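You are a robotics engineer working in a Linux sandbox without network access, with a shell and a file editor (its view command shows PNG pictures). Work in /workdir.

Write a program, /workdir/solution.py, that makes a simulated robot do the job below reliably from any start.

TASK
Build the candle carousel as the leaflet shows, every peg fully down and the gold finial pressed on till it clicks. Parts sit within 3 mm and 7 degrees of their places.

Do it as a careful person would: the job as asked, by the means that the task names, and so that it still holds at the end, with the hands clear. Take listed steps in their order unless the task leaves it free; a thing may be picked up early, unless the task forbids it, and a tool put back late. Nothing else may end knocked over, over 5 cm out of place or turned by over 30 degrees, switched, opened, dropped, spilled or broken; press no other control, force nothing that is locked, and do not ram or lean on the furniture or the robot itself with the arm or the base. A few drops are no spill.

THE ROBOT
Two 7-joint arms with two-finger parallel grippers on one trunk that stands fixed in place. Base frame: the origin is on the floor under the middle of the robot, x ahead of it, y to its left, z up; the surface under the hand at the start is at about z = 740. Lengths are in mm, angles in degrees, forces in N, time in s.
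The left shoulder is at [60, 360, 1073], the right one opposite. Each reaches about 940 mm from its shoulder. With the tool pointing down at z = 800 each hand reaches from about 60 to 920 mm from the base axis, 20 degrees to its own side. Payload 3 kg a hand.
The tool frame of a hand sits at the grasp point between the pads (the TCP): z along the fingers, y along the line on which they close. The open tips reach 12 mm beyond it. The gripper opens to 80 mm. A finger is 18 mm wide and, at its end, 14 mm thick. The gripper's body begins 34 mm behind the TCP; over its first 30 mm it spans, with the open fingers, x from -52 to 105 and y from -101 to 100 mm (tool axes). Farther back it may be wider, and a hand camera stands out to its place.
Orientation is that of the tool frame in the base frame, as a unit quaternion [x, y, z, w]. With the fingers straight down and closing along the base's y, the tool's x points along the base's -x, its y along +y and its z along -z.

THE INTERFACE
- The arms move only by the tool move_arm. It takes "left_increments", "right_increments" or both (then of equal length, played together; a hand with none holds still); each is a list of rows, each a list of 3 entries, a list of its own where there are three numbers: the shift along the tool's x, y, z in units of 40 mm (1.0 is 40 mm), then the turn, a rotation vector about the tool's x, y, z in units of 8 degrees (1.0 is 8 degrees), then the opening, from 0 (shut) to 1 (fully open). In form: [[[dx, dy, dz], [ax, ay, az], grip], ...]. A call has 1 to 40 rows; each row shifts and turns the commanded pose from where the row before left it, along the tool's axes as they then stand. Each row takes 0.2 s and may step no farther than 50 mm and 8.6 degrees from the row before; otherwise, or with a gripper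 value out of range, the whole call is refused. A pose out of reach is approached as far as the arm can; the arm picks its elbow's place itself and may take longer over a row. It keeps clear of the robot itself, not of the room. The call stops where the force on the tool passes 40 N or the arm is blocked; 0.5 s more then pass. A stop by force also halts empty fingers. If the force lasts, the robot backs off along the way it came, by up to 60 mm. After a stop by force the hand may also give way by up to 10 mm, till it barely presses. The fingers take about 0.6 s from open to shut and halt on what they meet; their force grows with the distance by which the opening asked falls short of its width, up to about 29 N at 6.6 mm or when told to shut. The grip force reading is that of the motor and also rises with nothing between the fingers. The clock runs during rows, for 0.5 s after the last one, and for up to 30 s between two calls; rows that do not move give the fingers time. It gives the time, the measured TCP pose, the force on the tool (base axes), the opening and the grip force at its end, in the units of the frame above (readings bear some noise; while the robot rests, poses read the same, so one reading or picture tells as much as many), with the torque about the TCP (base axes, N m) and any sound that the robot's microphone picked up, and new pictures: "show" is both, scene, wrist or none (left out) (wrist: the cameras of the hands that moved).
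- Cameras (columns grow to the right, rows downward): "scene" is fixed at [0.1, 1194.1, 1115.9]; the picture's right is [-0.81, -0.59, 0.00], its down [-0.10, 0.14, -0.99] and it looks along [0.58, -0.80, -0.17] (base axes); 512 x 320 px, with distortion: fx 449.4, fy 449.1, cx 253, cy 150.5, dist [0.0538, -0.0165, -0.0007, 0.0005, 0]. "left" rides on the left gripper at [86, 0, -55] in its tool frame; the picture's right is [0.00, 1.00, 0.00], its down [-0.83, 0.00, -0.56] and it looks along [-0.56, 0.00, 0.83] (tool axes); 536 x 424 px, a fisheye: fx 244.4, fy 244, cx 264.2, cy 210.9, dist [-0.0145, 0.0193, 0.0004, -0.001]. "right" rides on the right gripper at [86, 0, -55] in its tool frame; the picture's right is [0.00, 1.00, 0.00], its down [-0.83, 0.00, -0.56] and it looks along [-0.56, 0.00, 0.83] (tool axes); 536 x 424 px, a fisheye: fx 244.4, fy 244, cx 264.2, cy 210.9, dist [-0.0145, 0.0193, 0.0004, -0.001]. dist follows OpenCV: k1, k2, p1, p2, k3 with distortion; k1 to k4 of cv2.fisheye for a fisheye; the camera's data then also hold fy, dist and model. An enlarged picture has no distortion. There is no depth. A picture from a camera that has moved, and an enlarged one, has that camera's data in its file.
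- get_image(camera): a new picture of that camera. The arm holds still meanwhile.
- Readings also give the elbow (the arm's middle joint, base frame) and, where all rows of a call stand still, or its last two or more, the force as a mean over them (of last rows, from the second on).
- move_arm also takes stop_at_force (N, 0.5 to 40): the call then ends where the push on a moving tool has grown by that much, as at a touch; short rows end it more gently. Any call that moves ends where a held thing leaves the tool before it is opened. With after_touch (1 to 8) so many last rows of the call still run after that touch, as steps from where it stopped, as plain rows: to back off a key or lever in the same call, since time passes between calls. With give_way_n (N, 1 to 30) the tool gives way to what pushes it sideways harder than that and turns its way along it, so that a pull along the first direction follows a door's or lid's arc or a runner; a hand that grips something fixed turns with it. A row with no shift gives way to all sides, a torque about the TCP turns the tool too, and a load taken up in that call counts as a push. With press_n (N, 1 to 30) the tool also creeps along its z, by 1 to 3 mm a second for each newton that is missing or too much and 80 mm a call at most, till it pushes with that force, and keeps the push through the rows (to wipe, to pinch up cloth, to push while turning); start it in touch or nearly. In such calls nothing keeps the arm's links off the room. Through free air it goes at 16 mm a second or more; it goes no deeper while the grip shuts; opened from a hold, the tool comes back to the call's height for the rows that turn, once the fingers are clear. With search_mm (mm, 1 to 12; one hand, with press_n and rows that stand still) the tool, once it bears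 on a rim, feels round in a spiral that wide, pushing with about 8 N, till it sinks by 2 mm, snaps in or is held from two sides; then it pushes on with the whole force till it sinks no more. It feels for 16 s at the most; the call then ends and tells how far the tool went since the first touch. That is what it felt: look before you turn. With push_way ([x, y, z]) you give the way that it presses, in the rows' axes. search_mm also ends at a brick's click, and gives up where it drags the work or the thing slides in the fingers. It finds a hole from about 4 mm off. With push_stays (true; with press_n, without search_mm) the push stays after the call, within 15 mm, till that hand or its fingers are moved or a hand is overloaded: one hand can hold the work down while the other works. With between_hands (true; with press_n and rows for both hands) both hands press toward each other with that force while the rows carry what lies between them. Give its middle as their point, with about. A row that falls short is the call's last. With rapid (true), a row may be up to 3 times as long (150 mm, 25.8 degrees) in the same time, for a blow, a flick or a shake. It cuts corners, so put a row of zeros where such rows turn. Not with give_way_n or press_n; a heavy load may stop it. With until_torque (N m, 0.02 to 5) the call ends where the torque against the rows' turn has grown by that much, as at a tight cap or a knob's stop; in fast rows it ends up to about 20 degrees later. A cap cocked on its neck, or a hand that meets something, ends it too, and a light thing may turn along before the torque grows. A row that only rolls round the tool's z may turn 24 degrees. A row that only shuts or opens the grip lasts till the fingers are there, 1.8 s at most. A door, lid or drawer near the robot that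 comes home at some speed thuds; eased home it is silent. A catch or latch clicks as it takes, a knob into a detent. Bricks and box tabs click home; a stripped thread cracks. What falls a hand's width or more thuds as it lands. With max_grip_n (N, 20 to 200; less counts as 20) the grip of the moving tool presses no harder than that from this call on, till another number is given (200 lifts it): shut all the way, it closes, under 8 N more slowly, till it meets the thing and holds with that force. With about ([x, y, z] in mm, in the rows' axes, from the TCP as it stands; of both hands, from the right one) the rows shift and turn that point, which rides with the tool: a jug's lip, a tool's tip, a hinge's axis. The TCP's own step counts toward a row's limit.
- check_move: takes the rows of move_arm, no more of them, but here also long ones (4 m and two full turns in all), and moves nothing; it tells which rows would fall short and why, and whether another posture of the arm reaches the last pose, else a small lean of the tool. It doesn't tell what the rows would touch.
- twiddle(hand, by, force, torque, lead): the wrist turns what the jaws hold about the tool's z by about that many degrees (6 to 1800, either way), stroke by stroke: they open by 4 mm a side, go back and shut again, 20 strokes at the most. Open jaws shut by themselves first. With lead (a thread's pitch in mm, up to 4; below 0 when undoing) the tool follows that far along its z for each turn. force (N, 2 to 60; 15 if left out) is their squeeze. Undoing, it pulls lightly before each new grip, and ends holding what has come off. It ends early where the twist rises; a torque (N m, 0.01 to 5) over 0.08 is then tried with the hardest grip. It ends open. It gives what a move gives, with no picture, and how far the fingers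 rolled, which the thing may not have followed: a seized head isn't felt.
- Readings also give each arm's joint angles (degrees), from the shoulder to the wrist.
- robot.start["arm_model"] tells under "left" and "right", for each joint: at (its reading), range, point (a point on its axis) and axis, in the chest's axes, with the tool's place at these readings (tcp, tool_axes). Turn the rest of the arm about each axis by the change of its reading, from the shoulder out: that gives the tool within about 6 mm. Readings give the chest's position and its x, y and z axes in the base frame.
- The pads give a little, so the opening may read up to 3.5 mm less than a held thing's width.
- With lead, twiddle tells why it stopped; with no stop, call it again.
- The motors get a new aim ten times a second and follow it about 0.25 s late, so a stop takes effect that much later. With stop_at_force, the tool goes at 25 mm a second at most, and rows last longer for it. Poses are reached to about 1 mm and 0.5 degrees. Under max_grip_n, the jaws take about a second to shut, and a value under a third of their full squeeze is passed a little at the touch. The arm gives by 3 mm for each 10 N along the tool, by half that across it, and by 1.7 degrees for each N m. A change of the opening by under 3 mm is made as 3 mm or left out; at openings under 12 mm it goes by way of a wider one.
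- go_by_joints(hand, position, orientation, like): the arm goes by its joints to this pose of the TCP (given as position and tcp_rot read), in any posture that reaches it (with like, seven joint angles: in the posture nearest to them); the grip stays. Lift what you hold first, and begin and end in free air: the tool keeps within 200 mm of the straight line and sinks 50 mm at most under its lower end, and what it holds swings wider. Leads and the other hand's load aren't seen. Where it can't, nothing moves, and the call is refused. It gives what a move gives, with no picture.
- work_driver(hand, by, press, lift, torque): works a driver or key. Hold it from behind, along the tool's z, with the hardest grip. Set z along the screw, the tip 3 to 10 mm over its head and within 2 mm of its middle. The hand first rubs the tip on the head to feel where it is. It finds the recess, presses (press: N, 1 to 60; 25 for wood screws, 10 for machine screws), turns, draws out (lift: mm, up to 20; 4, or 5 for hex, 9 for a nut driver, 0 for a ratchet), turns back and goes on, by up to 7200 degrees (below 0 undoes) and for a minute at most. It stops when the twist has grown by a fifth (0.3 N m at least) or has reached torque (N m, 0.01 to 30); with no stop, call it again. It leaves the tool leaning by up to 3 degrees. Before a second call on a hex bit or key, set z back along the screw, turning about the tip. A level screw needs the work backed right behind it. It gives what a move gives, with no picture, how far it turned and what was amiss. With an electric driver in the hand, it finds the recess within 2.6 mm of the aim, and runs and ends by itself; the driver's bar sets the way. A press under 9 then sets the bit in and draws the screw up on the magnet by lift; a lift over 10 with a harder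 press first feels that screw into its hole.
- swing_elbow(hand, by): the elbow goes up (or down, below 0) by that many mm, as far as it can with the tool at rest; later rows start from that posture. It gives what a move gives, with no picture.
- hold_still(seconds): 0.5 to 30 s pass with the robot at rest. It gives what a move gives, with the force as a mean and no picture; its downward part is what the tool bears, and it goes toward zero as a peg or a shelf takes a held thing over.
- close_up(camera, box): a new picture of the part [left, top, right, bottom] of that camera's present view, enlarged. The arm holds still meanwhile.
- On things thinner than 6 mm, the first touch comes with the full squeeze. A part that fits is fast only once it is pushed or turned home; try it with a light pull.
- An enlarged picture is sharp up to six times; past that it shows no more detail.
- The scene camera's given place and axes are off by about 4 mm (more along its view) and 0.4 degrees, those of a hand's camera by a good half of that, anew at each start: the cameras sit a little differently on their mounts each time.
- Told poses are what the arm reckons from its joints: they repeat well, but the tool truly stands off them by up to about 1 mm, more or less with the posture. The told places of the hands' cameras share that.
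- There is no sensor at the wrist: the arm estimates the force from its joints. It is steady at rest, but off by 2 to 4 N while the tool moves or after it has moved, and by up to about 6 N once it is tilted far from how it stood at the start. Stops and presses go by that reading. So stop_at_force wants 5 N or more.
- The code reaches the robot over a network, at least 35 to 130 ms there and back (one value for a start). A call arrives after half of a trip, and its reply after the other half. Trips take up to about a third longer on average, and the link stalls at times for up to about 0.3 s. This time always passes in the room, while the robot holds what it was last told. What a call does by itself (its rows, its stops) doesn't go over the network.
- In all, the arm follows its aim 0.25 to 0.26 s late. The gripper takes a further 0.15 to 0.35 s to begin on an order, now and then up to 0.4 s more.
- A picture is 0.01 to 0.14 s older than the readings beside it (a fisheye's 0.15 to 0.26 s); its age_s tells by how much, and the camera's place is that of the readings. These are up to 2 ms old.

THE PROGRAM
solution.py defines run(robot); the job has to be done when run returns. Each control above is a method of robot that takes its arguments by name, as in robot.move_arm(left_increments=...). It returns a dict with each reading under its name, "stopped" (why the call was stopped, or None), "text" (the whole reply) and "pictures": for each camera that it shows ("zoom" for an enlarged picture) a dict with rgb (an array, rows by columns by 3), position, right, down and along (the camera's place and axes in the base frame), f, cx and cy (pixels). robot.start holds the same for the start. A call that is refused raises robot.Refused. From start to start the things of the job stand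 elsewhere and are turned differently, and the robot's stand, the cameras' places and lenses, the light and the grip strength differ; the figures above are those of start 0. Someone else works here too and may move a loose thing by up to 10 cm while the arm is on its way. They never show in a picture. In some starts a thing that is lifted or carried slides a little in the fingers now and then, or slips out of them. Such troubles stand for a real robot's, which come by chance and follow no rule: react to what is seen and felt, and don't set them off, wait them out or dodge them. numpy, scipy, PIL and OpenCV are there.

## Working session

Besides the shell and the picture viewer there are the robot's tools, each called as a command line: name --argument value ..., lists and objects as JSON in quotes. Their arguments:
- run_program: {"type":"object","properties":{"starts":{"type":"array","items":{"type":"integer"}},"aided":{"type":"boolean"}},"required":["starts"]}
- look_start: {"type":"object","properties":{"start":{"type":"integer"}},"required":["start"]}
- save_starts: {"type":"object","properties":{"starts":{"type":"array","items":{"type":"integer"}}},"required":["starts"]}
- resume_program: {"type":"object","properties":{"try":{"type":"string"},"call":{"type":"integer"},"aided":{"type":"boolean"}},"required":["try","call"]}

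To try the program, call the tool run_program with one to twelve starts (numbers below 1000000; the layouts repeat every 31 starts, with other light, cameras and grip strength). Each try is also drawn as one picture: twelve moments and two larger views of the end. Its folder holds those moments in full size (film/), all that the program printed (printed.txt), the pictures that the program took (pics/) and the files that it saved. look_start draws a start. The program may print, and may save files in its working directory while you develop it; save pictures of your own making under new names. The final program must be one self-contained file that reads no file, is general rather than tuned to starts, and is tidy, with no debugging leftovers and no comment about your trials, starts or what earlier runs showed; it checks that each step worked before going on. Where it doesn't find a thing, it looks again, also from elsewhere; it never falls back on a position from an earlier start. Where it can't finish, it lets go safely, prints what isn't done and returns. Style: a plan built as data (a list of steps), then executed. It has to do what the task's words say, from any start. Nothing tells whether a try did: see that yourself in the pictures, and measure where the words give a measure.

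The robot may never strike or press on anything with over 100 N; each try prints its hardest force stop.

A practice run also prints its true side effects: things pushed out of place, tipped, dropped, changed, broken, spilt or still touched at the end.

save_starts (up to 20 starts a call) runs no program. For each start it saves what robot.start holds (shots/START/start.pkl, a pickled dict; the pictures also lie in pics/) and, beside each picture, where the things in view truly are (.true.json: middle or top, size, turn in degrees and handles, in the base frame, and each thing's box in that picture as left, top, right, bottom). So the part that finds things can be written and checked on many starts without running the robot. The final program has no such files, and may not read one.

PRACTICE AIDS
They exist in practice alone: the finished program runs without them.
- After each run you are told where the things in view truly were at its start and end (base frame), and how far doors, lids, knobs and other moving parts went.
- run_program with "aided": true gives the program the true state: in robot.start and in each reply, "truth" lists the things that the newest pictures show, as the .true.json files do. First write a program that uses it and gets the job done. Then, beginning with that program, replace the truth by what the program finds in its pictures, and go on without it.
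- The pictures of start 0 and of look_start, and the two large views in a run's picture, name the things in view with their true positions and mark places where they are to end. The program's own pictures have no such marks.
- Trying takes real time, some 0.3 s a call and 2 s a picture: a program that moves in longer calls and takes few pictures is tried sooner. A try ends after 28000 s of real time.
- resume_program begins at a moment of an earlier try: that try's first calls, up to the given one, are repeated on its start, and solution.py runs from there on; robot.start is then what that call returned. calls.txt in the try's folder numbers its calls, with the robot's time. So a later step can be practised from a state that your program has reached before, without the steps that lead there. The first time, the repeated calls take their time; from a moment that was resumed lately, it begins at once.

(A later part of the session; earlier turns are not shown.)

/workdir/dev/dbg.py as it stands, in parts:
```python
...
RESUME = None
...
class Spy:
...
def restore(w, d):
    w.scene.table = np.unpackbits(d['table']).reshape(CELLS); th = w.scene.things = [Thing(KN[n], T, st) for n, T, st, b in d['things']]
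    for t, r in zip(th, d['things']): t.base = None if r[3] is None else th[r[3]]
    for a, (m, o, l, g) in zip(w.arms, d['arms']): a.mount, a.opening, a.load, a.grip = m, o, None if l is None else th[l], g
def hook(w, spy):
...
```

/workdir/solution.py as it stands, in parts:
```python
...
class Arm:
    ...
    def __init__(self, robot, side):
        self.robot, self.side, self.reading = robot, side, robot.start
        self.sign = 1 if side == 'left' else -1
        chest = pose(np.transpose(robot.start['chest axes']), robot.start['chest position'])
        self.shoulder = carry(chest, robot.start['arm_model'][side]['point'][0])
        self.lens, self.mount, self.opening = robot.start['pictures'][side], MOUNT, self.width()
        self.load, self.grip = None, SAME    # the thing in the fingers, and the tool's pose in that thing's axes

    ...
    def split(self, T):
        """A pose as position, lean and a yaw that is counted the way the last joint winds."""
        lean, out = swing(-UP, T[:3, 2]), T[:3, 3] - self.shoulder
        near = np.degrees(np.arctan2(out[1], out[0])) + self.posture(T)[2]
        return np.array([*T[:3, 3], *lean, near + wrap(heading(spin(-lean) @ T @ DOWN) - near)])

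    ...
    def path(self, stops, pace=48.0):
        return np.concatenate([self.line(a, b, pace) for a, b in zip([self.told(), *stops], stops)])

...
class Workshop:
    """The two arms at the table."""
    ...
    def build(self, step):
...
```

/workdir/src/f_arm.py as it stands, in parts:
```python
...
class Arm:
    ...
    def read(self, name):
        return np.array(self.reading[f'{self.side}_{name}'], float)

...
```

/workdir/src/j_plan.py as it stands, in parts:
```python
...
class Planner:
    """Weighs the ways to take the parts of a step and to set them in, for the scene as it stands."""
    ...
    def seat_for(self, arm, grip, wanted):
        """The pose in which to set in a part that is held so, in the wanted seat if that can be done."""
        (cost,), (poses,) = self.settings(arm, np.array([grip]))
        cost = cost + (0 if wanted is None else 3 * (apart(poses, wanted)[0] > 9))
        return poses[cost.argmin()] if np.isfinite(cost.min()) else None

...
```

```bash
cd /workdir && cat src/k_work.py dev/dbg.py dev/resume.py dev/build.sh dev/t_plan.py dev/t_find.py dev/data.py dev/lib.py
```

```text
# ---------------------------------------------------------------- the work

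def raised(T, height):
    return shift(z=height) @ T


def round_of(point, radius):
    return point + corners(*[(-radius, radius)] * 3)


class Workshop:
    """The two arms at the table."""

    def __init__(self, robot):
        self.scene, self.arms = Scene(), [Arm(robot, 'left'), Arm(robot, 'right')]

    def other(self, arm):
        return self.arms[arm is self.arms[0]]

    # Getting about

    def fly(self, arm, T):
        """Up, across over everything, and down to a pose."""
        here = arm.told()
        a, b = (raised(P, max(here[2, 3], T[2, 3]) - P[2, 3]) for P in (here, T))
        rise = max(0, Room(self.scene.but()).rise(arm.line(a, b, 20), arm.points()) + 20)
        a, b = raised(a, rise), raised(b, rise)
        if not arm.go(a, a, b, b, T, T):
            raise Trouble(f'the {arm.side} hand did not get to its place')

    def park(self, arm):
        T = shift(380, 480 * arm.sign, 1080) @ DOWN
        if norm((arm.told() - T)[:3, 3]) > 20:
            self.fly(arm, T)

    def travel(self, arm, T):
        self.park(self.other(arm))
        self.fly(arm, T)

    def look(self, arm, T, region):
        """Two close pictures of a region, from either side of a pose or as near above it as there is room."""
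        aside = 22 * unit(across(T[:3, 1], UP))
        stands = pose(at=np.outer((1, 0, -1), aside)) @ T
        rise = max(0, Room(self.scene.but()).rise(stands, arm.points()) + 3)
        if norm((arm.told() - stands[2])[:3, 3]) < norm((arm.told() - stands[0])[:3, 3]):
            stands = stands[::-1]
        first, _, second = raised(stands, rise)
        if apart(arm.told(), first)[0] < 45 and apart(arm.told(), first)[1] < 8 and arm.told()[2, 3] > first[2, 3] - 3:
            arm.go(first, first, first)
        else:
            self.travel(arm, first)
        views = [arm.zoom(region)]
        arm.go(second, second, second, pace=24)
        return views + [arm.zoom(region)]

    # Finding things

    def sheets(self, arm, centre, half, places=(100, -100)):
        views, centre = [], np.array([*centre[:2], TABLE + 8])
        for aside in places:
            self.travel(arm, arm.station(centre + (0, aside * arm.sign, 0), 390))
            views.append(arm.sheet(centre, half))
        return views

    def survey(self):
        """Finds the table, what stands on it and the parts."""
        scene, views = self.scene, []
        for arm in self.arms:
            here = arm.told()
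            arm.go(raised(here, max(0, 1080 - here[2, 3])), arm.station(np.array([700, 250 * arm.sign, TABLE]), 460))
            arm.calibrate()
            views.append(mosaic(arm.view(), [], np.array([700, 150 * arm.sign, TABLE + 8]), 450, 1.5))
        scene.find_table(views)
        for kind in FITTINGS:
            scene.search(kind, views, 0.15)
        boards, (plinth,) = sorted(scene.all(LEFT_TRAY, RIGHT_TRAY), key=lambda t: t.T[1, 3]), scene.all(PLINTH)
        for arm, tray, board in zip(self.arms[::-1], (RIGHT_TRAY, LEFT_TRAY), boards):
            views = self.sheets(arm, board.T[:3, 3], 250)
            scene.things.remove(board)
            scene.accept(tray, product(board.T, FLIPS), views, 3, FLAT, 0.2)
            for kind in PARTS:
                if (kind in (TURNTABLE, PILLAR, CANOPY, SNOWMAN)) == (tray is LEFT_TRAY):
                    scene.search(kind, views)
        views = self.sheets(arm, plinth.T[:3, 3], 150, (100,))
        scene.things.remove(plinth)
        scene.accept(PLINTH, product(plinth.T, round_about(12)[:4]), views, 3, FLAT, 0.2)

    def draw_near(self):
        """Slides the plinth by a cup to where both arms reach all round it."""
        scene, (plinth,) = self.scene, self.scene.all(PLINTH)
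        others = Room(scene.but(plinth)).maps[0] > TABLE + 1
        free = cv2.distanceTransform(np.uint8(~others), cv2.DIST_L2, 5)
        on_table = cv2.distanceTransform(scene.table, cv2.DIST_L2, 5)
        moves = np.mgrid[-170:41:5, -150:151:5, 0:1].reshape(3, -1).T
        track = plinth.T[:3, 3] + moves[:, None] * np.linspace(0, 1, 12)[:, None]
        beyond = np.max([norm((track[:, -1] - arm.shoulder)[:, :2], axis=1) for arm in self.arms], 0) - 745
        cost = np.maximum(beyond, 0) + 0.1 * norm(moves, axis=1) + 0.3 * np.maximum(125 - free[cells(track[:, -1])], 0)
        room = min(102, free[cells(plinth.T[:3, 3])])
        cost[(free[cells(track)].min(1) < room) | (on_table[cells(track[:, -1])] < 97)] = np.inf
        move = pose(at=moves[cost.argmin()])
        if beyond[norm(moves, axis=1).argmin()] < 15 or not np.isfinite(cost.min()) or norm(move[:3, 3]) < 10:
            return
        grips, ways = GRIPS[PLINTH], []
        tools = (plinth.T @ likenesses(PLINTH))[None] @ grips['tool'][:, None]
        for arm in self.arms:
            cost = Room(scene.but(plinth)).cost(arm, tools, grips, Room(scene.but()))
            cost = cost + Room(scene.but(plinth)).cost(arm, move @ tools, grips)
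            ways.append((cost.min(), arm, inv(plinth.T) @ tools.reshape(-1, 4, 4)[cost.argmin()]))
        cost, arm, grip = min(ways, key=lambda way: way[0])
        arm.fingers(32)
        views = self.look(arm, raised(plinth.T @ grip, 45), round_of(carry(plinth.T @ grip, (0, 0, 0)), 45))
        plinth.T = refine(PLINTH, plinth.T, views, scene.but(plinth), 2, FLAT)[1]
        tool = plinth.T @ grip
        arm.go(raised(tool, 25), raised(tool, 25))
        arm.go(tool, stop_at_force=8)
        arm.fingers(0)
        arm.go(move @ arm.told(), pace=12)
        plinth.T = pose(at=(arm.told() - tool)[:3, 3] * (1, 1, 0)) @ plinth.T
        arm.fingers(32)
        arm.go(raised(arm.told(), 30), pace=15)

    # Taking

    def fetch(self, step):
        """Takes up a part for the step; gives the grasp."""
        grasp = None
        for _ in range(6):
            last, grasp = grasp, Planner(self.scene, self.arms, step).choose(self.scene.all(step.kind, state='loose'), grasp)
            if grasp is None:
                raise Trouble(f'no way to take a {step.kind.name}')
            arm, thing = grasp.arm, grasp.thing
            if last and last.thing is thing and last.arm is arm and apart(last.tool, grasp.tool)[1] < 35:
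                return self.take(grasp)
            arm.fingers(grasp.grip['opening'] + 10)
            views = self.look(arm, raised(grasp.tool, 45), np.vstack([round_of(p, 8) for p in thing.points[::20]]))
            if not self.scene.review(thing, views):
                raise Trouble(f'the {step.kind.name} is gone')
        raise Trouble(f'the {step.kind.name} could not be made out')

    def take(self, grasp):
        arm, thing, tool = grasp.arm, grasp.thing, grasp.tool
        arm.opening = grasp.grip['opening']
        over = raised(tool, arm.told()[2, 3] - tool[2, 3])
        if apart(arm.told(), over)[1] > 5:
            self.fly(arm, over)
        arm.go(over, over, raised(tool, 28), pace=24)
        arm.go(tool, tool, stop_at_force=8)
        miss = carry(inv(tool), arm.told()[:3, 3])
        if norm(miss) < 3:
            arm.fingers(0)
        if abs(arm.width() - grasp.grip['width']) > 4:
            arm.fingers(grasp.grip['opening'])
            arm.go(over, pace=15)
            raise Trouble(f'the fingers missed the {thing.kind.name}')
        arm.load, thing.state = thing, 'held'
        arm.grip = inv(thing.T) @ tool @ shift(miss[0], 0, miss[2])
        arm.go(raised(arm.told(), 16), pace=8)
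        arm.go(over, over, pace=24)
        self.check_grip(arm)
        return grasp

    def check_grip(self, arm, view=None):
        """Sees how the part sits in the fingers."""
        kind = arm.load.kind
        view = view or arm.zoom(carry(arm.told() @ inv(arm.grip), kind.points))
        expected, pivot = view.tool @ inv(arm.grip), arm.grip[:3, 3]
        T = fit(kind.shape, expected, [view], (1.5, 1, 0.6, 0.4, 0.3), (0.15, 0.15, 0.3, 2, 2, 2), middle=pivot)
        score = rate(kind.shape, T[None], [view], 0.4, count=300)[0]
        LOG.append((kind.name, score, inv(expected) @ T, 'grip'))
        arm.grip, arm.load.T = inv(T) @ view.tool, T

    # Setting in

    def review_base(self, step, views):
        base = self.scene.all(step.base)[0]
        arm = next(arm for arm in self.arms if arm.load)
        for view in views:
            view.hand = np.concatenate([view.hand, place_planes(view.tool @ inv(arm.grip), step.kind.shape.solids)])
        solids = solids_of(self.scene.but(base), base.middle)
        T = polish(base.kind.shape, base.T, views, (3, 2, 1.4, 1, 0.7), (6, 6, 1, 0.2, 0.2, 10), solids)
        T = fit(base.kind.shape, T, views, (1, 0.6, 0.4, 0.3), (2, 2, 1, 0.2, 0.2, 5), solids)
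        LOG.append((base.kind.name, rate(base.kind.shape, T[None], views, 0.4, solids, 300)[0], inv(base.T) @ T, 'base'))
        self.scene.move(base, T)

    def set_in(self, arm, step, seat):
        thing = arm.load
        mouth = carry(seat, (0, 0, thing.kind.points[:, 2].min() + step.depth))
        above = raised(seat, step.depth + step.gap)
        views = self.look(arm, above @ arm.grip, np.vstack([round_of(mouth, 28), carry(above, thing.kind.points)]))
        self.check_grip(arm, views[-1])
        before = seats_of(self.scene, step)
        self.review_base(step, views)
        k = apart(before, seat)[0].argmin()
        seat = seats_of(self.scene, step)[k] @ inv(before[k]) @ seat
        tool = seat @ arm.grip
        over = raised(tool, arm.told()[2, 3] - tool[2, 3])
        arm.go(over, over, raised(tool, step.depth + 3), pace=24)
        arm.settle(raised(tool, step.depth + 3))
        arm.go(raised(tool, -3), stop_at_force=8)
        LOG.append((thing.kind.name, 0, pose(at=(arm.told() - tool)[:3, 3]), 'down'))
        if arm.told()[2, 3] - tool[2, 3] > 2:
            arm.go(arm.told(), arm.told(), press_n=10, search_mm=3, push_way=(-arm.told()[2, :3]).tolist())
            LOG.append((thing.kind.name, 0, pose(at=(arm.told() - tool)[:3, 3]), 'searched'))
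        if thing.kind is FINIAL:
            arm.go(raised(arm.told(), -12), stop_at_force=30)
        arm.fingers(min(arm.width() + 10, 80))
        arm.load, thing.state, thing.T, thing.base = None, 'built', seat, self.scene.all(step.base)[0]
        arm.go(raised(arm.told(), 30), pace=15)
        view = arm.zoom(thing.points)
        heights = np.arange(-3, 14, 0.5)
        scores = rate(thing.kind.shape, raised(seat, heights), [view], 0.4, solids_of(self.scene.but(thing), mouth), 300)
        LOG.append((thing.kind.name, scores.max(), shift(z=heights[scores.argmax()]), 'check'))

    def build(self, step):
        while len(self.scene.all(step.kind, state='built')) < step.kind.count:
            grasp = self.fetch(step)
            arm, grip = grasp.arm, grasp.grip.copy()
            grip['tool'] = arm.grip
            seat = Planner(self.scene, self.arms, step).seat_for(arm, grip, grasp.seat)
            if seat is None:
                raise Trouble('no seat')
            self.set_in(arm, step, seat)


# ---- dev hooks
import pickle, traceback, base64, zlib, time
np.set_printoptions(precision=2, suppress=True, linewidth=200)
RESUME = None
#RESUME#
KN = {k.name: k for k in FITTINGS + PARTS}
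class Spy:
    def __init__(s, robot): s.r, s.n, s.start, s.Refused = robot, 0, robot.start, robot.Refused
    def __getattr__(s, name):
        def call(**kw):
            out = getattr(s.r, name)(**kw); s.n += 1
            if 'truth' in out: s.truth = out['truth']
            if name == 'move_arm' or name == 'hold_still':
                side = 'left' if 'left_increments' in kw else 'right'; opts = {k: v for k, v in kw.items() if 'incr' not in k and k != 'push_way'}
                snd = [f'{k}={out[k]}' for k in out if 'sound' in k or 'heard' in k]
                log(f"  #{s.n} t{out['t']} {side[0]} n{len(kw.get(side + '_increments', []))} {np.array(out[side + '_position'])} F{np.array(out[side + '_ft_force'])} w{out[side + '_width']} {opts or ''} {out['stopped'] or ''} {' '.join(snd)}", 2)
                if 'search_mm' in kw or snd or out['stopped']: log('     ' + out['text'].replace('\n', ' | ')[:900], 3)
            return out
        return call
def log(text, level=1):
    open('log.txt', 'a').write(f'{level} {text}\n')
class Log(list):
    def append(s, x):
        n, score, T, tag = x
        if tag is not False: log(f'    {tag if tag is not True else "found"} {n} {score:.2f} {T[:3, 3]} {rotation_of(T).round(1)}')
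LOG = Log()
def state_of(w):
    th = w.scene.things; ix = lambda t: None if t is None else th.index(t)
    return dict(table=np.packbits(w.scene.table), things=[(t.kind.name, t.T, t.state, ix(t.base)) for t in th],
                arms=[(a.mount, a.opening, ix(a.load), a.grip) for a in w.arms])
def restore(w, d):
    w.scene.table = np.unpackbits(d['table']).reshape(CELLS); th = w.scene.things = [Thing(KN[n], T, st) for n, T, st, b in d['things']]
    for t, r in zip(th, d['things']): t.base = None if r[3] is None else th[r[3]]
    for a, (m, o, l, g) in zip(w.arms, d['arms']): a.mount, a.opening, a.load, a.grip = m, o, None if l is None else th[l], g
def hook(w, spy):
    def checkpoint(name):
        real = getattr(Workshop, name)
        def f(self, *a, **k):
            pickle.dump(state_of(w), open(f'cp{spy.n}.pkl', 'wb')); log(f'CP {spy.n} {name} {[x.kind.name for x in a if hasattr(x, "kind")]} real {time.time() - T0:.0f}')
            return real(self, *a, **k)
        setattr(Workshop, name, f)
    for name in ('fetch', 'draw_near', 'set_in', 'hand_over', 'inspect'):
        if hasattr(Workshop, name): checkpoint(name)
    for name in ('zoom', 'sheet'):
        def wrap_(real):
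            def f(self, *a):
                v = real(self, *a)
                pickle.dump((dict(v.picture, rgb=np.uint8(np.clip(v.picture['rgb'], 0, 255))), v.T, v.hand, v.tool, self.side, state_of(w) if hasattr(w.scene, 'table') else None), open(f'v{spy.n}{"s" if v.tool is None else ""}.pkl', 'wb'))
                log(f'  #{spy.n} picture', 2); return v
            return f
        setattr(Arm, name, wrap_(getattr(Arm, name)))
T0 = time.time()
def run(robot):
    spy = Spy(robot); w = Workshop(spy); hook(w, spy)
    try:
        if RESUME:
            spy.n, d = pickle.loads(zlib.decompress(base64.b64decode(RESUME))); restore(w, d)
        else:
            w.survey()
        if not w.scene.all(*PARTS, state='built') and not w.scene.all(*PARTS, state='held'): w.draw_near()
        for step in PLAN:
            try: w.build(step)
            except Trouble as e:
                log(f'TROUBLE {e}'); print('TROUBLE', e, spy.n)
                if any(a.load for a in w.arms): break
        for a in w.arms: w.park(a)
    except Exception:
        log(traceback.format_exc()); print(traceback.format_exc()[-600:])
    pickle.dump(state_of(w), open('end.pkl', 'wb')); print('built', len(w.scene.all(*PARTS, state='built')), 'real', round(time.time() - T0))
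import sys,pickle,zlib,base64,subprocess
# usage: resume.py run_dir call [extra]  -> solution.py with the checkpoint embedded
d=pickle.load(open(f'/workdir/runs/{sys.argv[1]}/cp{sys.argv[2]}.pkl','rb'))
s=open('/workdir/dev/dbg.py').read().replace('#RESUME#','RESUME = '+repr(base64.b64encode(zlib.compress(pickle.dumps((int(sys.argv[2]),d))))))
open('/tmp/dbg_r.py','w').write(s); subprocess.run(['/workdir/dev/build.sh','/tmp/dbg_r.py']+sys.argv[3:])
#!/bin/bash
# usage: build.sh [extra files]  -> solution.py
cd /workdir; cat src/[a-y]_*.py "$@" > solution.py; python3 -c "import ast;ast.parse(open('solution.py').read())" && wc -l solution.py
exec(open('dev/t_find.py').read().split("if __name__")[0])
for s in map(int,sys.argv[1:]):
    sc=load_scene(f'/tmp/scene{s}.pkl'); arms=[arm_of(s,k) for k in ('left','right')]
    pl=sc.all(PLINTH)[0]; 
    p=pl.T[:2,3]; mid=np.mean([t.T[1,3] for t in sc.all(LEFT_TRAY,RIGHT_TRAY)]); y=np.clip(0,mid-50,mid+50); pl.T[:2,3]=min(p[0],60+np.sqrt(745**2-(360+abs(y))**2)),y
    line=f'{s} {pl.T[:2,3].round()}:'; t0=time.time()
    for step in PLAN:
        line+=f' | {step.kind.name[:4]}'
        while things:=sc.all(step.kind,state='loose'):
            P=Planner(sc,arms,step); G=P.choose(things)
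            if G and G.seat is not None:
                t=G.thing; seat=P.seat_for(G.arm,G.grip,G.seat)
                line+=f' {G.arm.side[0]}{angle(G.tool[:3,2],-UP):.0f}/{angle((seat@G.grip["tool"])[:3,2],-UP):.0f}'+(f'w{G.grip["width"]}' if step.kind is VANE else '')
            elif G:
                t=G.thing; seat=P.seats[0]; line+=f' HAND{G.arm.side[0]}w{G.grip["width"]}t{angle(t.T[:3,2],UP):.0f}'
            else:
                t=things[0]; seat=P.seats[0]; line+=f' NONE{t.middle.round()}t{angle(t.T[:3,2],UP):.0f}'+''.join(f'({P.takings(a,t,None)[0].min():.1f})' for a in arms)
            t.T=seat; t.state='built'
    print(line,f'{time.time()-t0:.0f}s',flush=True)
exec(open('dev/data.py').read())
import os
KN={k.name:k for k in FITTINGS+PARTS}
def load_scene(path):
    sc=Scene(); sc.table,l=pickle.load(open(path,'rb')); sc.things=[Thing(KN[n],T) for n,T in l]; return sc
def save_scene(sc,path): pickle.dump((sc.table,[(t.kind.name,t.T) for t in sc.things]),open(path,'wb'))
def errors(s,sc):
    out=''
    for t in truth_of(s):
        n=t['name'].split()[-1]
        if n not in KN: continue
        c={'vane':(50,0,2),'snowman':(0,0,30),'turntable':(0,0,70),'hub':(0,0,16.5),'pillar':(0,0,52),'plinth':(0,0,16.5),'canopy':(17,0,4)}[n]
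        e=[(norm(carry(x.T@S,c)-t['centre']),abs(angle(x.T[:3,2],UP)-t['tilt'])) for x in sc.all(KN[n]) for S in (round_about(3) if n=='canopy' else [SAME])]
        e=min(e,default=(99,99))
        if e[0]>5.5 or e[1]>7: out+=f' !{n}{t["centre"]} t{t["tilt"]} e={e[0]:.0f},{e[1]:.0f}'
    return out
if __name__=='__main__':
  ims=[]
  for s in map(int,sys.argv[2:]):
    over,V=views_of(s); VL,VR=V[:3],V[3:]
    f=f'/tmp/fit{s}.pkl'
    if not os.path.exists(f):
        sc=Scene(); sc.find_table(over)
        for k in FITTINGS: sc.search(k,over,.1)
        boards=sorted(sc.all(LEFT_TRAY,RIGHT_TRAY),key=lambda t:-t.T[1,3]); pl=sc.all(PLINTH)[0]; sc.things=sc.but(*boards,pl)
        for k,b,v in zip((LEFT_TRAY,RIGHT_TRAY),boards,(VL,VR)): sc.accept(k,product(b.T,round_about(2)),v[:2],3,FLAT,.2)
        sc.accept(PLINTH,product(pl.T,round_about(12)[:4]),VL[1:],3,FLAT,.2)
        save_scene(sc,f)
    sc=load_scene(f); line=f'{s}:'
    for k in PARTS:
        LOG.clear(); t=time.time(); sc.search(k,(VL if k in (TURNTABLE,PILLAR,CANOPY,SNOWMAN) else VR)[:2],.1)
        line+=f' {k.name[:4]} {" ".join("%.0f"%(100*x[1]) for x in LOG if x[3])}|{100*max([x[1] for x in LOG if not x[3]],default=0):.0f}'
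    print(line,errors(s,sc),'rolls',[(round(np.degrees(np.arctan2(x.T[2,1],x.T[2,2]))),round(np.degrees(np.arcsin(x.T[2,0])))) for x in sc.all(VANE) if x.T[2,2]<.99],flush=True); save_scene(sc,f'/tmp/scene{s}.pkl')
    for v in (VL[1],VR[1]): ims.append(cv2.rotate(draw2(v,sc.things,.6),cv2.ROTATE_90_COUNTERCLOCKWISE))
  grid(ims,4,sys.argv[1],flip=False)
exec(open('/workdir/dev/lib.py').read())
STARTS=[2,6,10,11,13,18,19,21,23,27,28,29]
def arm_of(s,side):
    class R: start=pickle.load(open(f'/workdir/shots/{s}/start.pkl','rb'))
    return Arm(R,side)
def scan_of(s): return pickle.load(open(f'/workdir/runs/011_start{s}/scan.pkl','rb'))
def seen(a,pic,w):
    a.reading=dict(a.reading); a.reading[a.side+'_width']=w; return a.seen(pic)
def truth_of(s):
    out={}
    for c in ('scene','left','right'):
        for t in json.load(open(f'/workdir/shots/{s}/pics/000_{c}.true.json'))['things']: out[t['name'],tuple(t['centre'])]=t
    return list(out.values())
def sheets_of(s,mounts=None,pitch=.6):
    d=scan_of(s); out={}; A={k:arm_of(s,k) for k in ('left','right')}
    for k,a in A.items():
        if mounts: a.mount=mounts[s,k]
        out['over',k]=mosaic(seen(a,*d[k,'over']),[],np.array([700,a.sign*150,748.]),450,1.5)
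    for n in ('left','right','plinth'):
        c,raw,tiles,w,k=d[n]; a=A[k]
        out[n]=mosaic(seen(a,raw,w),[seen(a,t,w) for t in tiles],c,250 if n!='plinth' else 150,pitch)
    return out
def bgr(v,g=.8): return (255*np.clip(v.rgb[...,::-1]/255,0,1)**g).astype(np.uint8)
SH={n:globals()[n+'_shape']() for n in 'plinth turntable snowman pillar candle canopy hub finial vane left_tray right_tray leaflet'.split()}
def true_poses(s):
    tr=truth_of(s); out=[]
    g=lambda n:[t for t in tr if t['name'].endswith(n)]
    t=g('plinth')[0]; out.append(('plinth',shift(*t['centre'][:2],740)@turn('z',t['yaw']+90)))
    t=g('canopy')[0]; R=turn('z',t['yaw']+90); C=shift(*t['centre'][:2],756)@R@shift(-17); out.append(('canopy',C))
    out.append(('left_tray',C@shift(-5,52,-16)))
    for t in g('pillar'): out.append(('pillar',shift(*t['centre'])@shift(z=-52)))
    for n,h in (('snowman',30),('turntable',70),('hub',16.5)):
        for t in g(n):
            if t['tilt']==0: out.append((n,shift(*t['centre'])@turn('z',t['yaw']+(90 if n=='turntable' else 0))@shift(z=-h)))
    V=[shift(*t['centre'])@turn('z',t['yaw'])@turn('y',3)@shift(-50,0,-2) for t in g('vane') if t['tilt']<5]
    out+=[('vane',T) for T in V]
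    return out
def draw2(v,things,scale=1.):
    im=cv2.resize(bgr(v),None,fx=scale,fy=scale,interpolation=cv2.INTER_AREA if scale<1 else cv2.INTER_CUBIC)
    for t in things:
        rows=edges_in(v,t.kind.shape,t.T,solids_of([o for o in things if o is not t],t.middle))
        for q in ((v.project(rows[:,:3])+.5)*scale-.5).round().astype(int): im[q[1],q[0]]=(0,255,0) if t.kind is not TURNTABLE else (255,0,255)
    return im
STARTS=[0,1,2,4,6,10,11,18,21,23,27,29]
def views_of(s):
    d=pickle.load(open(f'/workdir/runs/012_start{s}/scan.pkl','rb'))
    return [View(*v) for v in d['over']],[View(*v) for v in d['sheets']]
import glob,pickle,json,sys,time
for _f in sorted(glob.glob('/workdir/src/[a-y]_*.py')):
    exec(compile(open(_f).read(),_f,'exec'))
def draw(view,items,solids=None,scale=1.0,im=None):
    if im is None: im=cv2.resize(np.ascontiguousarray(view.picture['rgb'][...,::-1]),None,fx=scale,fy=scale,interpolation=cv2.INTER_CUBIC)
    for shape,T in items:
        rows=shape.outline(carry(inv(T),view.eye)); P=carry(T,rows[:,:3])
        S=place_planes(T,shape.solids)
        if solids is not None: S=np.concatenate([S,solids])
        for u in view.project(P[view.visible(P,S)]):
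            q=((u+.5)*scale-.5).round().astype(int); im[q[1],q[0]]=(0,255,0); im[min(q[1]+1,im.shape[0]-1),q[0]]=(255,0,255)
    return im
def grid(ims,cols,path='/workdir/view/a.png',flip=True,labels=None):
    H=max(i.shape[0] for i in ims);W=max(i.shape[1] for i in ims)
    M=np.zeros(((len(ims)+cols-1)//cols*H,cols*W,3),np.uint8)
    for k,i in enumerate(ims):
        i=np.ascontiguousarray(i[::-1,::-1] if flip else i)
        if labels: cv2.putText(i,str(labels[k]),(3,14),0,.45,(0,255,255),1)
        M[k//cols*H:k//cols*H+i.shape[0],k%cols*W:k%cols*W+i.shape[1]]=i
    cv2.imwrite(path,M)
np.set_printoptions(precision=2,suppress=True,linewidth=150)
```

View /workdir/start0/pics/000_scene.png

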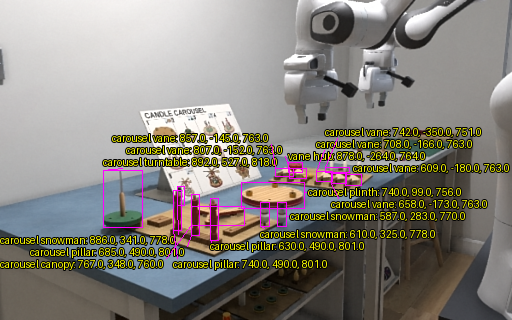

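```bash
cd /workdir && ls runs | tail -20 && ls runs/013_start10 | head -30 && grep '^1' runs/013_start10/log.txt | tail -75 | cut -c1-150
```

```text
011_start23
011_start27
011_start28
011_start29
011_start6
012_start0
012_start1
012_start10
012_start11
012_start18
012_start2
012_start21
012_start23
012_start27
012_start29
012_start4
012_start6
013_start0
013_start10
013_start18
calls.txt
cp113.pkl
cp125.pkl
cp139.pkl
cp151.pkl
cp160.pkl
cp171.pkl
cp184.pkl
cp195.pkl
cp208.pkl
cp221.pkl
cp234.pkl
cp245.pkl
cp254.pkl
cp39.pkl
cp50.pkl
cp63.pkl
cp74.pkl
cp87.pkl
cp99.pkl
end.pkl
film
film.png
log.txt
pics
printed.txt
solution.py
v102.pkl
v104.pkl
v113.pkl
1     grip turntable 0.67 [ 0.28 -0.32 -0.44] [-0.1 -0.1 -0.4]
1 CP 50 set_in ['turntable'] real 207
1     grip turntable 0.69 [-0.13  0.24 -0.41] [ 0.1  0.  -0.1]
1     base plinth 0.57 [ 0.21 -0.27  1.11] [0.1 0.3 0.4]
1     down turntable 0.00 [ 0.33 -0.18 -1.48] [0. 0. 0.]
1     check turntable 0.70 [ 0.  0. -2.] [0. 0. 0.]
1 CP 63 fetch ['snowman'] real 229
1     review snowman 0.74 [791.65 228.55 747.73] [ -0.2  -0.1 -14.2]
1     grip snowman 0.44 [-0.1   1.01 -0.03] [ 1.4 -0.  -0.1]
1 CP 74 set_in ['snowman'] real 250
1     grip snowman 0.45 [-0.1   0.19 -0.01] [ 0.4 -0.  -0.1]
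1     base turntable 0.61 [-0.32 -0.3  -0.82] [ 0.   0.2 -0.6]
1     down snowman 0.00 [-0.67  0.08 -0.9 ] [0. 0. 0.]
1     check snowman 0.19 [0.  0.  9.5] [0. 0. 0.]
1 CP 87 fetch ['snowman'] real 274
1     review snowman 0.68 [563.43 269.36 747.18] [-0.1 -0.1  1.8]
1     grip snowman 0.39 [-0.1  0.3  0. ] [ 0.3 -0.2  0.3]
1 CP 99 set_in ['snowman'] real 306
1     grip snowman 0.35 [-0.28  0.19 -0.03] [0.3 0.2 0.1]
1     base turntable 0.21 [ 1.03  1.12 -1.66] [ 0.2 -0.2  2.8]
1     down snowman 0.00 [ 0.86 -0.44  0.49] [0. 0. 0.]
1     check snowman 0.35 [ 0.  0. -3.] [0. 0. 0.]
1 CP 113 fetch ['snowman'] real 344
1     review snowman 0.78 [772.78 276.31 746.91] [ 0.2  0.5 -2.5]
1     grip snowman 0.51 [-0.24  0.01  0.13] [-0.1  0.3 -0. ]
1 CP 125 set_in ['snowman'] real 374
1     grip snowman 0.52 [-0.67 -0.15  0.07] [-0.2  1.   0.3]
1     base turntable 0.43 [ 0.  -0.1  1. ] [-0.  -0.2 -2.7]
1     down snowman 0.00 [0.74 0.51 9.31] [0. 0. 0.]
1     searched snowman 0.00 [-2.16  0.71  0.21] [0. 0. 0.]
1     check snowman 0.16 [ 0.  0. -3.] [0. 0. 0.]
1 CP 139 fetch ['pillar'] real 413
1     review pillar 0.86 [639.31 391.01 749.86] [ 0.1  0.2 -6.9]
1     grip pillar 0.69 [ 0.82 -0.04 -0.79] [-0.1 -0.5 -0. ]
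1 CP 151 set_in ['pillar'] real 440
1     grip pillar 0.55 [-0.07 -0.1  -0.05] [-0.1  0.  -0. ]
1     base plinth 0.48 [-1.61 -0.57 -0.76] [ 0.7  0.2 -0.3]
1     down pillar 0.00 [ 0.99 -0.51  0.35] [0. 0. 0.]
1     check pillar 0.29 [0. 0. 1.] [0. 0. 0.]
1 CP 160 fetch ['pillar'] real 461
1     review pillar 0.88 [529.41 390.91 749.71] [-0.   0.2  4. ]
1     grip pillar 0.69 [-0.34 -1.38 -0.5 ] [-0.9  0.1 -0.1]
1 CP 171 set_in ['pillar'] real 481
1     grip pillar 0.67 [ 0.37  0.25 -0.21] [ 0.2 -0.3 -0. ]
1     base plinth 0.51 [0.96 1.13 0.84] [-0.2  0.1 -0.3]
1     down pillar 0.00 [ 0.15 -0.43 -0.75] [0. 0. 0.]
1     check pillar 0.51 [0. 0. 0.] [0. 0. 0.]
1 CP 184 fetch ['pillar'] real 503
1     review pillar 0.84 [584.64 391.14 749.22] [-0.   0.2  1. ]
1     grip pillar 0.71 [ 0.51 -1.19 -0.28] [-0.8 -0.4 -0.1]
1 CP 195 set_in ['pillar'] real 523
1     grip pillar 0.67 [ 0.21  0.21 -0.01] [ 0.1 -0.1  0. ]
1     base plinth 0.53 [ 0.21 -0.28 -0.69] [-0.1  0.1  0.4]
1     down pillar 0.00 [-0.09 -0.48 -0.88] [0. 0. 0.]
1     check pillar 0.71 [ 0.  0. -1.] [0. 0. 0.]
1 CP 208 fetch ['candle'] real 545
1     review candle 0.75 [ 535.4  -379.2   747.44] [-0.4 -0.2  6.3]
1     grip candle 0.57 [-0.13  0.61 -0.02] [0.8 0.1 0.1]
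1 CP 221 set_in ['candle'] real 577
1     grip candle 0.49 [ 0.22  0.08 -0.06] [ 0.1 -0.2 -0.2]
1     base plinth 0.58 [-0.04 -0.74 -1.51] [-0.4 -0.6 -0.6]
1     down candle 0.00 [-0.2   0.15  0.19] [0. 0. 0.]
1     check candle 0.42 [0. 0. 0.] [0. 0. 0.]
1 CP 234 fetch ['candle'] real 602
1     review candle 0.77 [ 584.66 -371.05  746.64] [-0.4 -0.1  2.6]
1     grip candle 0.57 [-0.77  0.07  0.29] [0.1 0.9 0.1]
1 CP 245 set_in ['candle'] real 628
1     grip candle 0.48 [ 0.37  0.11 -0.01] [ 0.1 -0.4 -0. ]
1     base plinth 0.60 [ 1.05 -0.8  -0.6 ] [0.  0.3 0. ]
1     down candle 0.00 [ 0.19 -0.35  0.86] [0. 0. 0.]
1     check candle 0.40 [ 0.   0.  -0.5] [0. 0. 0.]
1 CP 254 fetch ['candle'] real 656
1     review candle 0.81 [ 633.58 -364.27  746.87] [-0.3  0.3  1.9]
1     grip candle 0.62 [ 0.46 -0.17  0.49] [-0.3 -0.5 -0. ]
1 TROUBLE no seat
```

```bash
cd /workdir && cat dev/lay.txt | cut -c1-260 | head -40
```

```text
== start 0 [528.2, 239.8, 1013.3] [525.9, -153.1, 1023.4] [1.0000e-01 1.1941e+03 1.1159e+03]
   canopy [142, 127, 8] (767,348,760 y-90 t0)
   hub [55, 55, 33] (878,-264,764 y133 t0)
   pillar [17, 17, 104] (630,490,801 y-90 t0) (685,490,801 y-90 t0) (740,490,801 y-90 t0)
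   plinth [190, 190, 33] (740,99,756 y-93 t0)
   snowman [23, 23, 60] (610,325,778 y141 t0) (587,283,770 y3 t0) (886,341,778 y-94 t0)
   turntable [89, 89, 140] (892,527,818 y158 t0)
   vane [110, 33, 28] (609,-180,763 y-82 t3) (658,-173,763 y-82 t3) (708,-166,763 y-82 t3) (742,-350,751 y-23 t23) (807,-152,763 y-82 t3) (857,-145,763 y-82 t3)
== start 1 [490.6, 223.5, 1007.7] [365.2, -648.7, 1011.6] [-239.4 1946.1 1723.6]
   canopy [142, 127, 8] (772,217,760 y-92 t0)
   hub [55, 55, 33] (824,-396,764 y34 t0)
   pillar [17, 17, 104] (640,364,801 y-92 t0) (695,362,801 y-92 t0) (750,360,801 y-92 t0)
   plinth [190, 190, 33] (683,-17,756 y162 t0)
   snowman [23, 23, 60] (885,437,770 y137 t0) (583,293,753 y-87 t101) (700,471,751 y170 t94)
   turntable [89, 89, 140] (839,332,819 y-92 t0)
   vane [110, 33, 28] (580,-220,746 y-110 t33) (668,-252,763 y-92 t3) (718,-254,763 y-92 t3) (768,-256,763 y-92 t3) (818,-258,763 y-92 t3) (868,-259,763 y-92 t3)
== start 2 [518.3, 295.0, 986.4] [535.5, -178.6, 1085.0] [ 580.5 1067.1 1083.3]
   canopy [142, 127, 8] (767,398,760 y-90 t0)
   hub [55, 55, 33] (859,-253,764 y-114 t0)
   pillar [17, 17, 104] (630,540,801 y-90 t0) (685,540,801 y-90 t0) (740,540,801 y-90 t0)
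   plinth [190, 190, 33] (761,140,756 y-179 t0)
   snowman [23, 23, 60] (588,552,770 y-170 t0) (704,402,762 y-100 t76) (628,327,778 y151 t0)
   turntable [89, 89, 140] (920,492,807 y-88 t18)
   vane [110, 33, 28] (594,-74,763 y-91 t3) (644,-75,763 y-91 t3) (644,-249,758 y-22 t80) (717,-33,750 y-97 t25) (794,-77,763 y-91 t3) (844,-78,763 y-91 t3)
== start 3 [513.5, 346.9, 1025.9] [562.5, -137.7, 1028.0] [ 160.7 -607.4 1079. ]
   canopy [142, 127, 8] (767,398,760 y-90 t0)
   hub [55, 55, 33] (828,-250,764 y20 t0)
   pillar [17, 17, 104] (630,540,801 y-90 t0) (685,540,801 y-90 t0) (740,540,801 y-90 t0)
   plinth [190, 190, 33] (764,139,756 y-85 t0)
   snowman [23, 23, 60] (589,441,770 y3 t0) (585,572,770 y-47 t0) (863,344,778 y-64 t0)
   turntable [89, 89, 140] (821,549,818 y-113 t0)
   vane [110, 33, 28] (620,-99,763 y-90 t3) (670,-99,763 y-90 t3) (720,-99,763 y-90 t3) (770,-99,763 y-90 t3) (820,-99,763 y-90 t3) (870,-99,763 y-90 t3)
== start 4 [646.4, 243.5, 1040.3] [495.6, -169.5, 1083.2] [ 345.4 -782.9 1163.6]
   canopy [142, 127, 8] (767,298,760 y-90 t0)
   hub [55, 55, 33] (847,-327,764 y158 t0)
   pillar [17, 17, 104] (630,440,801 y-90 t0) (685,440,801 y-90 t0) (740,440,801 y-90 t0)
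   plinth [190, 190, 33] (724,52,756 y-81 t0)
   snowman [23, 23, 60] (588,245,770 y23 t0) (884,154,751 y0 t94) (693,282,759 y90 t94)
   turntable [89, 89, 140] (903,371,810 y-109 t0)
   vane [110, 33, 28] (586,-156,754 y-110 t27) (661,-156,763 y-98 t4) (711,-163,763 y-98 t3) (760,-171,763 y-98 t3) (810,-178,763 y-98 t3) (859,-185,763 y-98 t3)
```

View /workdir/runs/013_start10/film.png

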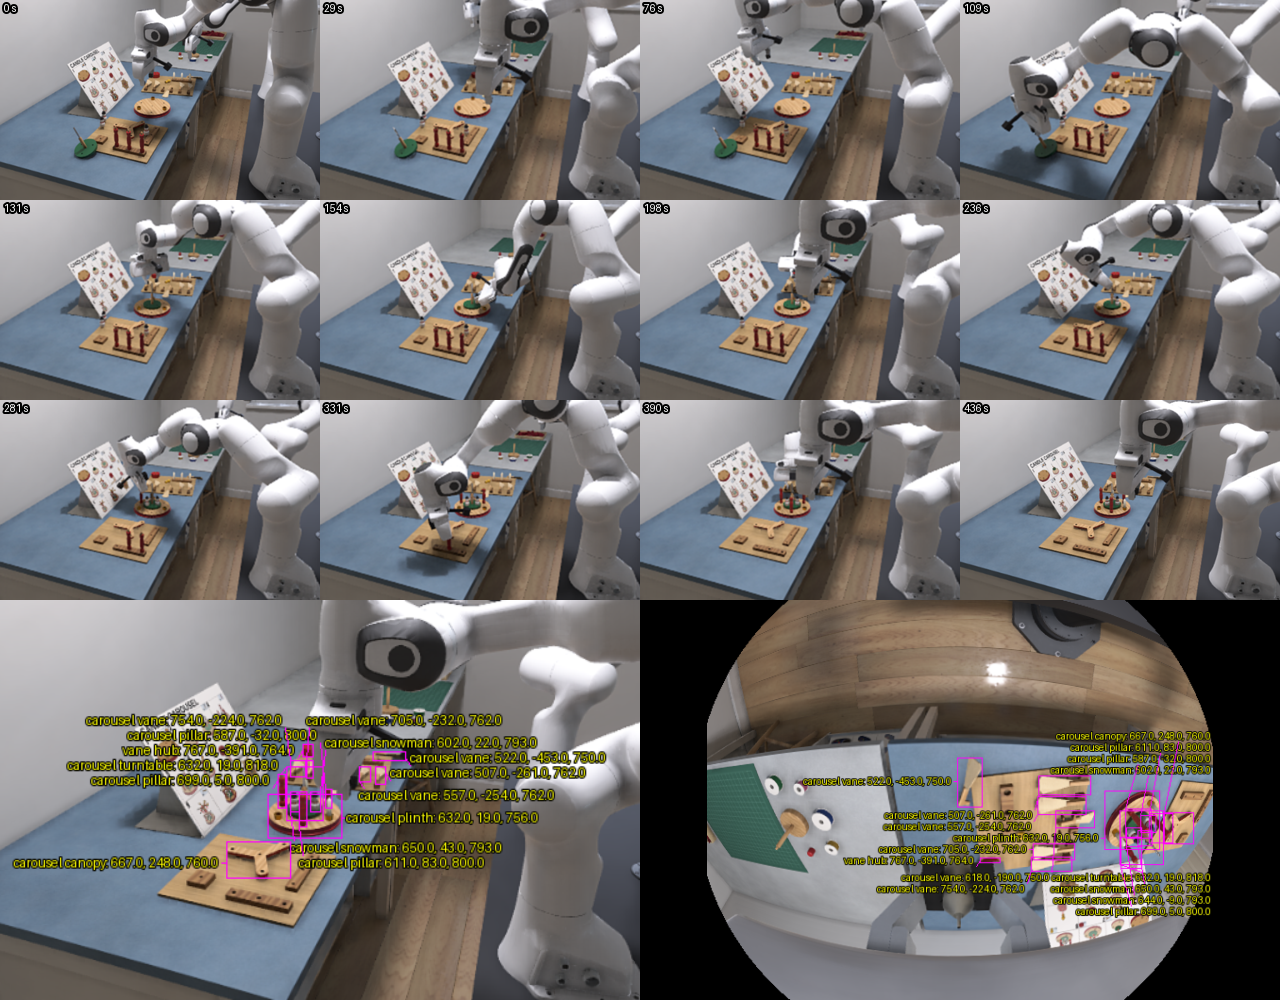

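```bash
cd /workdir && ls view | head -50; tail -5 runs/013_start10/calls.txt | cut -c1-200; grep -c . dev/lay.txt; grep -n "start 10 " -A8 dev/lay.txt | cut -c1-250
```

```text
a.png
b.png
c.png
263 429.7 s move_arm
264 430.7 s move_arm
265 431.9 s move_arm
266 432.1 s close_up
267 436.1 s move_arm
248
81:== start 10 [589.0, 186.3, 982.5] [491.6, -215.9, 984.3] [ 168.8 1207.5 1436.9]
82-   canopy [142, 127, 8] (667,248,760 y-90 t0)
83-   hub [55, 55, 33] (767,-391,764 y116 t0)
84-   pillar [17, 17, 104] (530,390,801 y-90 t0) (585,390,801 y-90 t0) (640,390,801 y-90 t0)
85-   plinth [190, 190, 33] (632,19,756 y138 t0)
86-   snowman [23, 23, 60] (773,275,778 y24 t0) (562,269,778 y109 t0) (791,227,778 y93 t0)
87-   turntable [89, 89, 140] (757,457,807 y-178 t18)
88-   vane [110, 33, 28] (507,-261,763 y-81 t3) (556,-254,763 y-81 t3) (522,-453,750 y166 t80) (618,-190,750 y90 t31) (705,-232,763 y-81 t3) (754,-224,763 y-81 t3)
89-== start 11 [555.0, 219.5, 986.3] [635.8, -237.6, 982.1] [ 353.5  852.4 1095.5]
```

```bash
cd /workdir && python3 - <<'E'
import re
p='src/k_work.py'; s=open(p).read()
s=s.replace("""            seat = Planner(self.scene, self.arms, step).seat_for(arm, grip, grasp.seat)
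""","""            seat = Planner(self.scene, self.arms, step).seat_for(arm, grip, grasp.seat)
            if seat is None:
                seat = Planner(self.scene, self.arms, step).seat_for(arm, grasp.grip, grasp.seat)
""")
open(p,'w').write(s)
E
python3 dev/resume.py 013_start10 254
```

```text
1499 solution.py
```

resume_program --try "013_start10" --call 254

```text
start 10: the program crashed; ended at 416 s after 0 calls; force stops 0; side effects: none; picture: runs/014_start10/film.png
truly, at the start (base frame, mm): carousel plinth middle [632.0, 19.0, 756.0], turned 138.0 degrees; carousel turntable middle [757.0, 457.0, 807.0], turned -178.0 degrees; carousel snowman middle [773.0, 275.0, 778.0], turned 24.0 degrees; carousel snowman middle [562.0, 269.0, 778.0], turned 109.0 degrees; carousel snowman middle [791.0, 227.0, 778.0], turned 93.0 degrees; carousel pillar middle [530.0, 390.0, 801.0], turned -90.0 degrees; carousel pillar middle [585.0, 390.0, 801.0], turned -90.0 degrees; carousel pillar middle [640.0, 390.0, 801.0], turned -90.0 degrees; carousel canopy middle [667.0, 248.0, 760.0], turned -90.0 degrees; vane hub middle [767.0, -391.0, 764.0], turned 116.0 degrees; carousel vane middle [507.0, -261.0, 763.0], turned -81.0 degrees; carousel vane middle [556.0, -254.0, 763.0], turned -81.0 degrees; carousel vane middle [522.0, -453.0, 750.0], turned 166.0 degrees; carousel vane middle [618.0, -190.0, 750.0], turned 90.0 degrees; carousel vane middle [705.0, -232.0, 763.0], turned -81.0 degrees; carousel vane middle [754.0, -224.0, 763.0], turned -81.0 degrees
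truly, at the end (base frame, mm): carousel plinth middle [632.0, 19.0, 756.0], turned 138.0 degrees; carousel turntable middle [632.0, 19.0, 818.0], turned -97.0 degrees; carousel snowman middle [650.0, 43.0, 793.0], turned -26.0 degrees; carousel snowman middle [644.0, -9.0, 793.0], turned -148.0 degrees; carousel snowman middle [602.0, 22.0, 793.0], turned 64.0 degrees; carousel pillar middle [587.0, -32.0, 800.0], turned 161.0 degrees; carousel pillar middle [611.0, 83.0, 800.0], turned -65.0 degrees; carousel pillar middle [699.0, 5.0, 800.0], turned -110.0 degrees; carousel canopy middle [667.0, 248.0, 760.0], turned -90.0 degrees; vane hub middle [767.0, -391.0, 764.0], turned 116.0 degrees; carousel vane middle [507.0, -261.0, 762.0], turned -81.0 degrees; carousel vane middle [557.0, -254.0, 762.0], turned -81.0 degrees; carousel vane middle [522.0, -453.0, 750.0], turned 166.0 degrees; carousel vane middle [618.0, -190.0, 750.0], turned 90.0 degrees; carousel vane middle [705.0, -231.0, 762.0], turned -81.0 degrees; carousel vane middle [754.0, -224.0, 762.0], turned -81.0 degrees
Traceback (most recent call last):
  File "solution.py", line 1484, in run
    spy = Spy(robot); w = Workshop(spy); hook(w, spy)
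                          ~~~~~~~~^^^^^
  File "solution.py", line 1219, in __init__
    self.scene, self.arms = Scene(), [Arm(robot, 'left'), Arm(robot, 'right')]
                                      ~~~^^^^^^^^^^^^^^^
  File "solution.py", line 610, in __init__
    self.lens, self.mount, self.opening = robot.start['pictures'][side], MOUNT, self.width()
                                          ~~~~~~~~~~~~~~~~~~~~~~~^^^^^^
KeyError: 'left'
```

```bash
cd /workdir && cat > dev/resume.py <<'E'
import sys,pickle,zlib,base64,subprocess,os,numpy as np
# usage: resume.py run_dir call [extra]  -> solution.py with the checkpoint embedded
run=f'/workdir/runs/{sys.argv[1]}'
d=pickle.load(open(f'{run}/cp{sys.argv[2]}.pkl','rb'))
st=pickle.load(open(f'{run}/start.pkl' if os.path.exists(f'{run}/start.pkl') else f'/workdir/shots/{sys.argv[1].split("start")[1]}/start.pkl','rb'))
st={k:st[k] for k in ('arm_model','chest position','chest axes','pictures')}
st['pictures']={k:dict(v,rgb=np.zeros_like(v['rgb'])) for k,v in st['pictures'].items()}
s=open('/workdir/dev/dbg.py').read().replace('#RESUME#','RESUME = '+repr(base64.b64encode(zlib.compress(pickle.dumps((int(sys.argv[2]),d,st))))))
open('/tmp/dbg_r.py','w').write(s); subprocess.run(['/workdir/dev/build.sh','/tmp/dbg_r.py']+sys.argv[3:])
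E
python3 - <<'E'
p='/workdir/dev/dbg.py'; s=open(p).read()
s=s.replace("""    spy = Spy(robot); w = Workshop(spy); hook(w, spy)
    try:
        if RESUME:
            spy.n, d = pickle.loads(zlib.decompress(base64.b64decode(RESUME))); restore(w, d)
""","""    spy = Spy(robot)
    if RESUME:
        spy.n, d, st = pickle.loads(zlib.decompress(base64.b64decode(RESUME))); spy.start = {**spy.hold_still(seconds=0.5), **st}
    pickle.dump(spy.start, open('start.pkl', 'wb'))
    w = Workshop(spy); hook(w, spy)
    try:
        if RESUME:
            restore(w, d)
""")
open(p,'w').write(s)
E
cd /workdir; python3 dev/resume.py 013_start10 254
```

```text
1503 solution.py
```

resume_program --try "013_start10" --call 254

```text
start 10: the program ran to its end; ended at 687 s after 172 calls; force stops 0; side effects: none; picture: runs/015_start10/film.png
truly, at the start (base frame, mm): carousel plinth middle [632.0, 19.0, 756.0], turned 138.0 degrees; carousel turntable middle [757.0, 457.0, 807.0], turned -178.0 degrees; carousel snowman middle [773.0, 275.0, 778.0], turned 24.0 degrees; carousel snowman middle [562.0, 269.0, 778.0], turned 109.0 degrees; carousel snowman middle [791.0, 227.0, 778.0], turned 93.0 degrees; carousel pillar middle [530.0, 390.0, 801.0], turned -90.0 degrees; carousel pillar middle [585.0, 390.0, 801.0], turned -90.0 degrees; carousel pillar middle [640.0, 390.0, 801.0], turned -90.0 degrees; carousel canopy middle [667.0, 248.0, 760.0], turned -90.0 degrees; vane hub middle [767.0, -391.0, 764.0], turned 116.0 degrees; carousel vane middle [507.0, -261.0, 763.0], turned -81.0 degrees; carousel vane middle [556.0, -254.0, 763.0], turned -81.0 degrees; carousel vane middle [522.0, -453.0, 750.0], turned 166.0 degrees; carousel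 vane middle [618.0, -190.0, 750.0], turned 90.0 degrees; carousel vane middle [705.0, -232.0, 763.0], turned -81.0 degrees; carousel vane middle [754.0, -224.0, 763.0], turned -81.0 degrees
truly, at the end (base frame, mm): carousel plinth middle [632.0, 19.0, 756.0], turned 138.0 degrees; carousel turntable middle [632.0, 19.0, 818.0], turned -97.0 degrees; carousel snowman middle [650.0, 43.0, 793.0], turned -26.0 degrees; carousel snowman middle [644.0, -9.0, 793.0], turned -150.0 degrees; carousel snowman middle [602.0, 22.0, 793.0], turned 64.0 degrees; carousel pillar middle [587.0, -32.0, 800.0], turned 161.0 degrees; carousel pillar middle [611.0, 83.0, 800.0], turned -65.0 degrees; carousel pillar middle [698.0, 5.0, 800.0], turned -113.0 degrees; carousel canopy middle [667.0, 248.0, 760.0], turned -90.0 degrees; vane hub middle [632.0, 19.0, 886.0], turned 20.0 degrees; carousel vane middle [644.0, 87.0, 889.0], turned 80.0 degrees; carousel vane middle [684.0, -25.0, 894.0], turned -40.0 degrees; carousel vane middle [522.0, -453.0, 750.0], turned 166.0 degrees; carousel vane middle [618.0, -190.0, 750.0], turned 90.0 degrees; carousel vane middle [580.0, 64.0, 891.0], turned 140.0 degrees; carousel vane middle [622.0, -16.0, 782.0], turned 85.0 degrees
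TROUBLE the right hand did not get to its place 283
TROUBLE no way to take a vane 425
built 16 real 408
```

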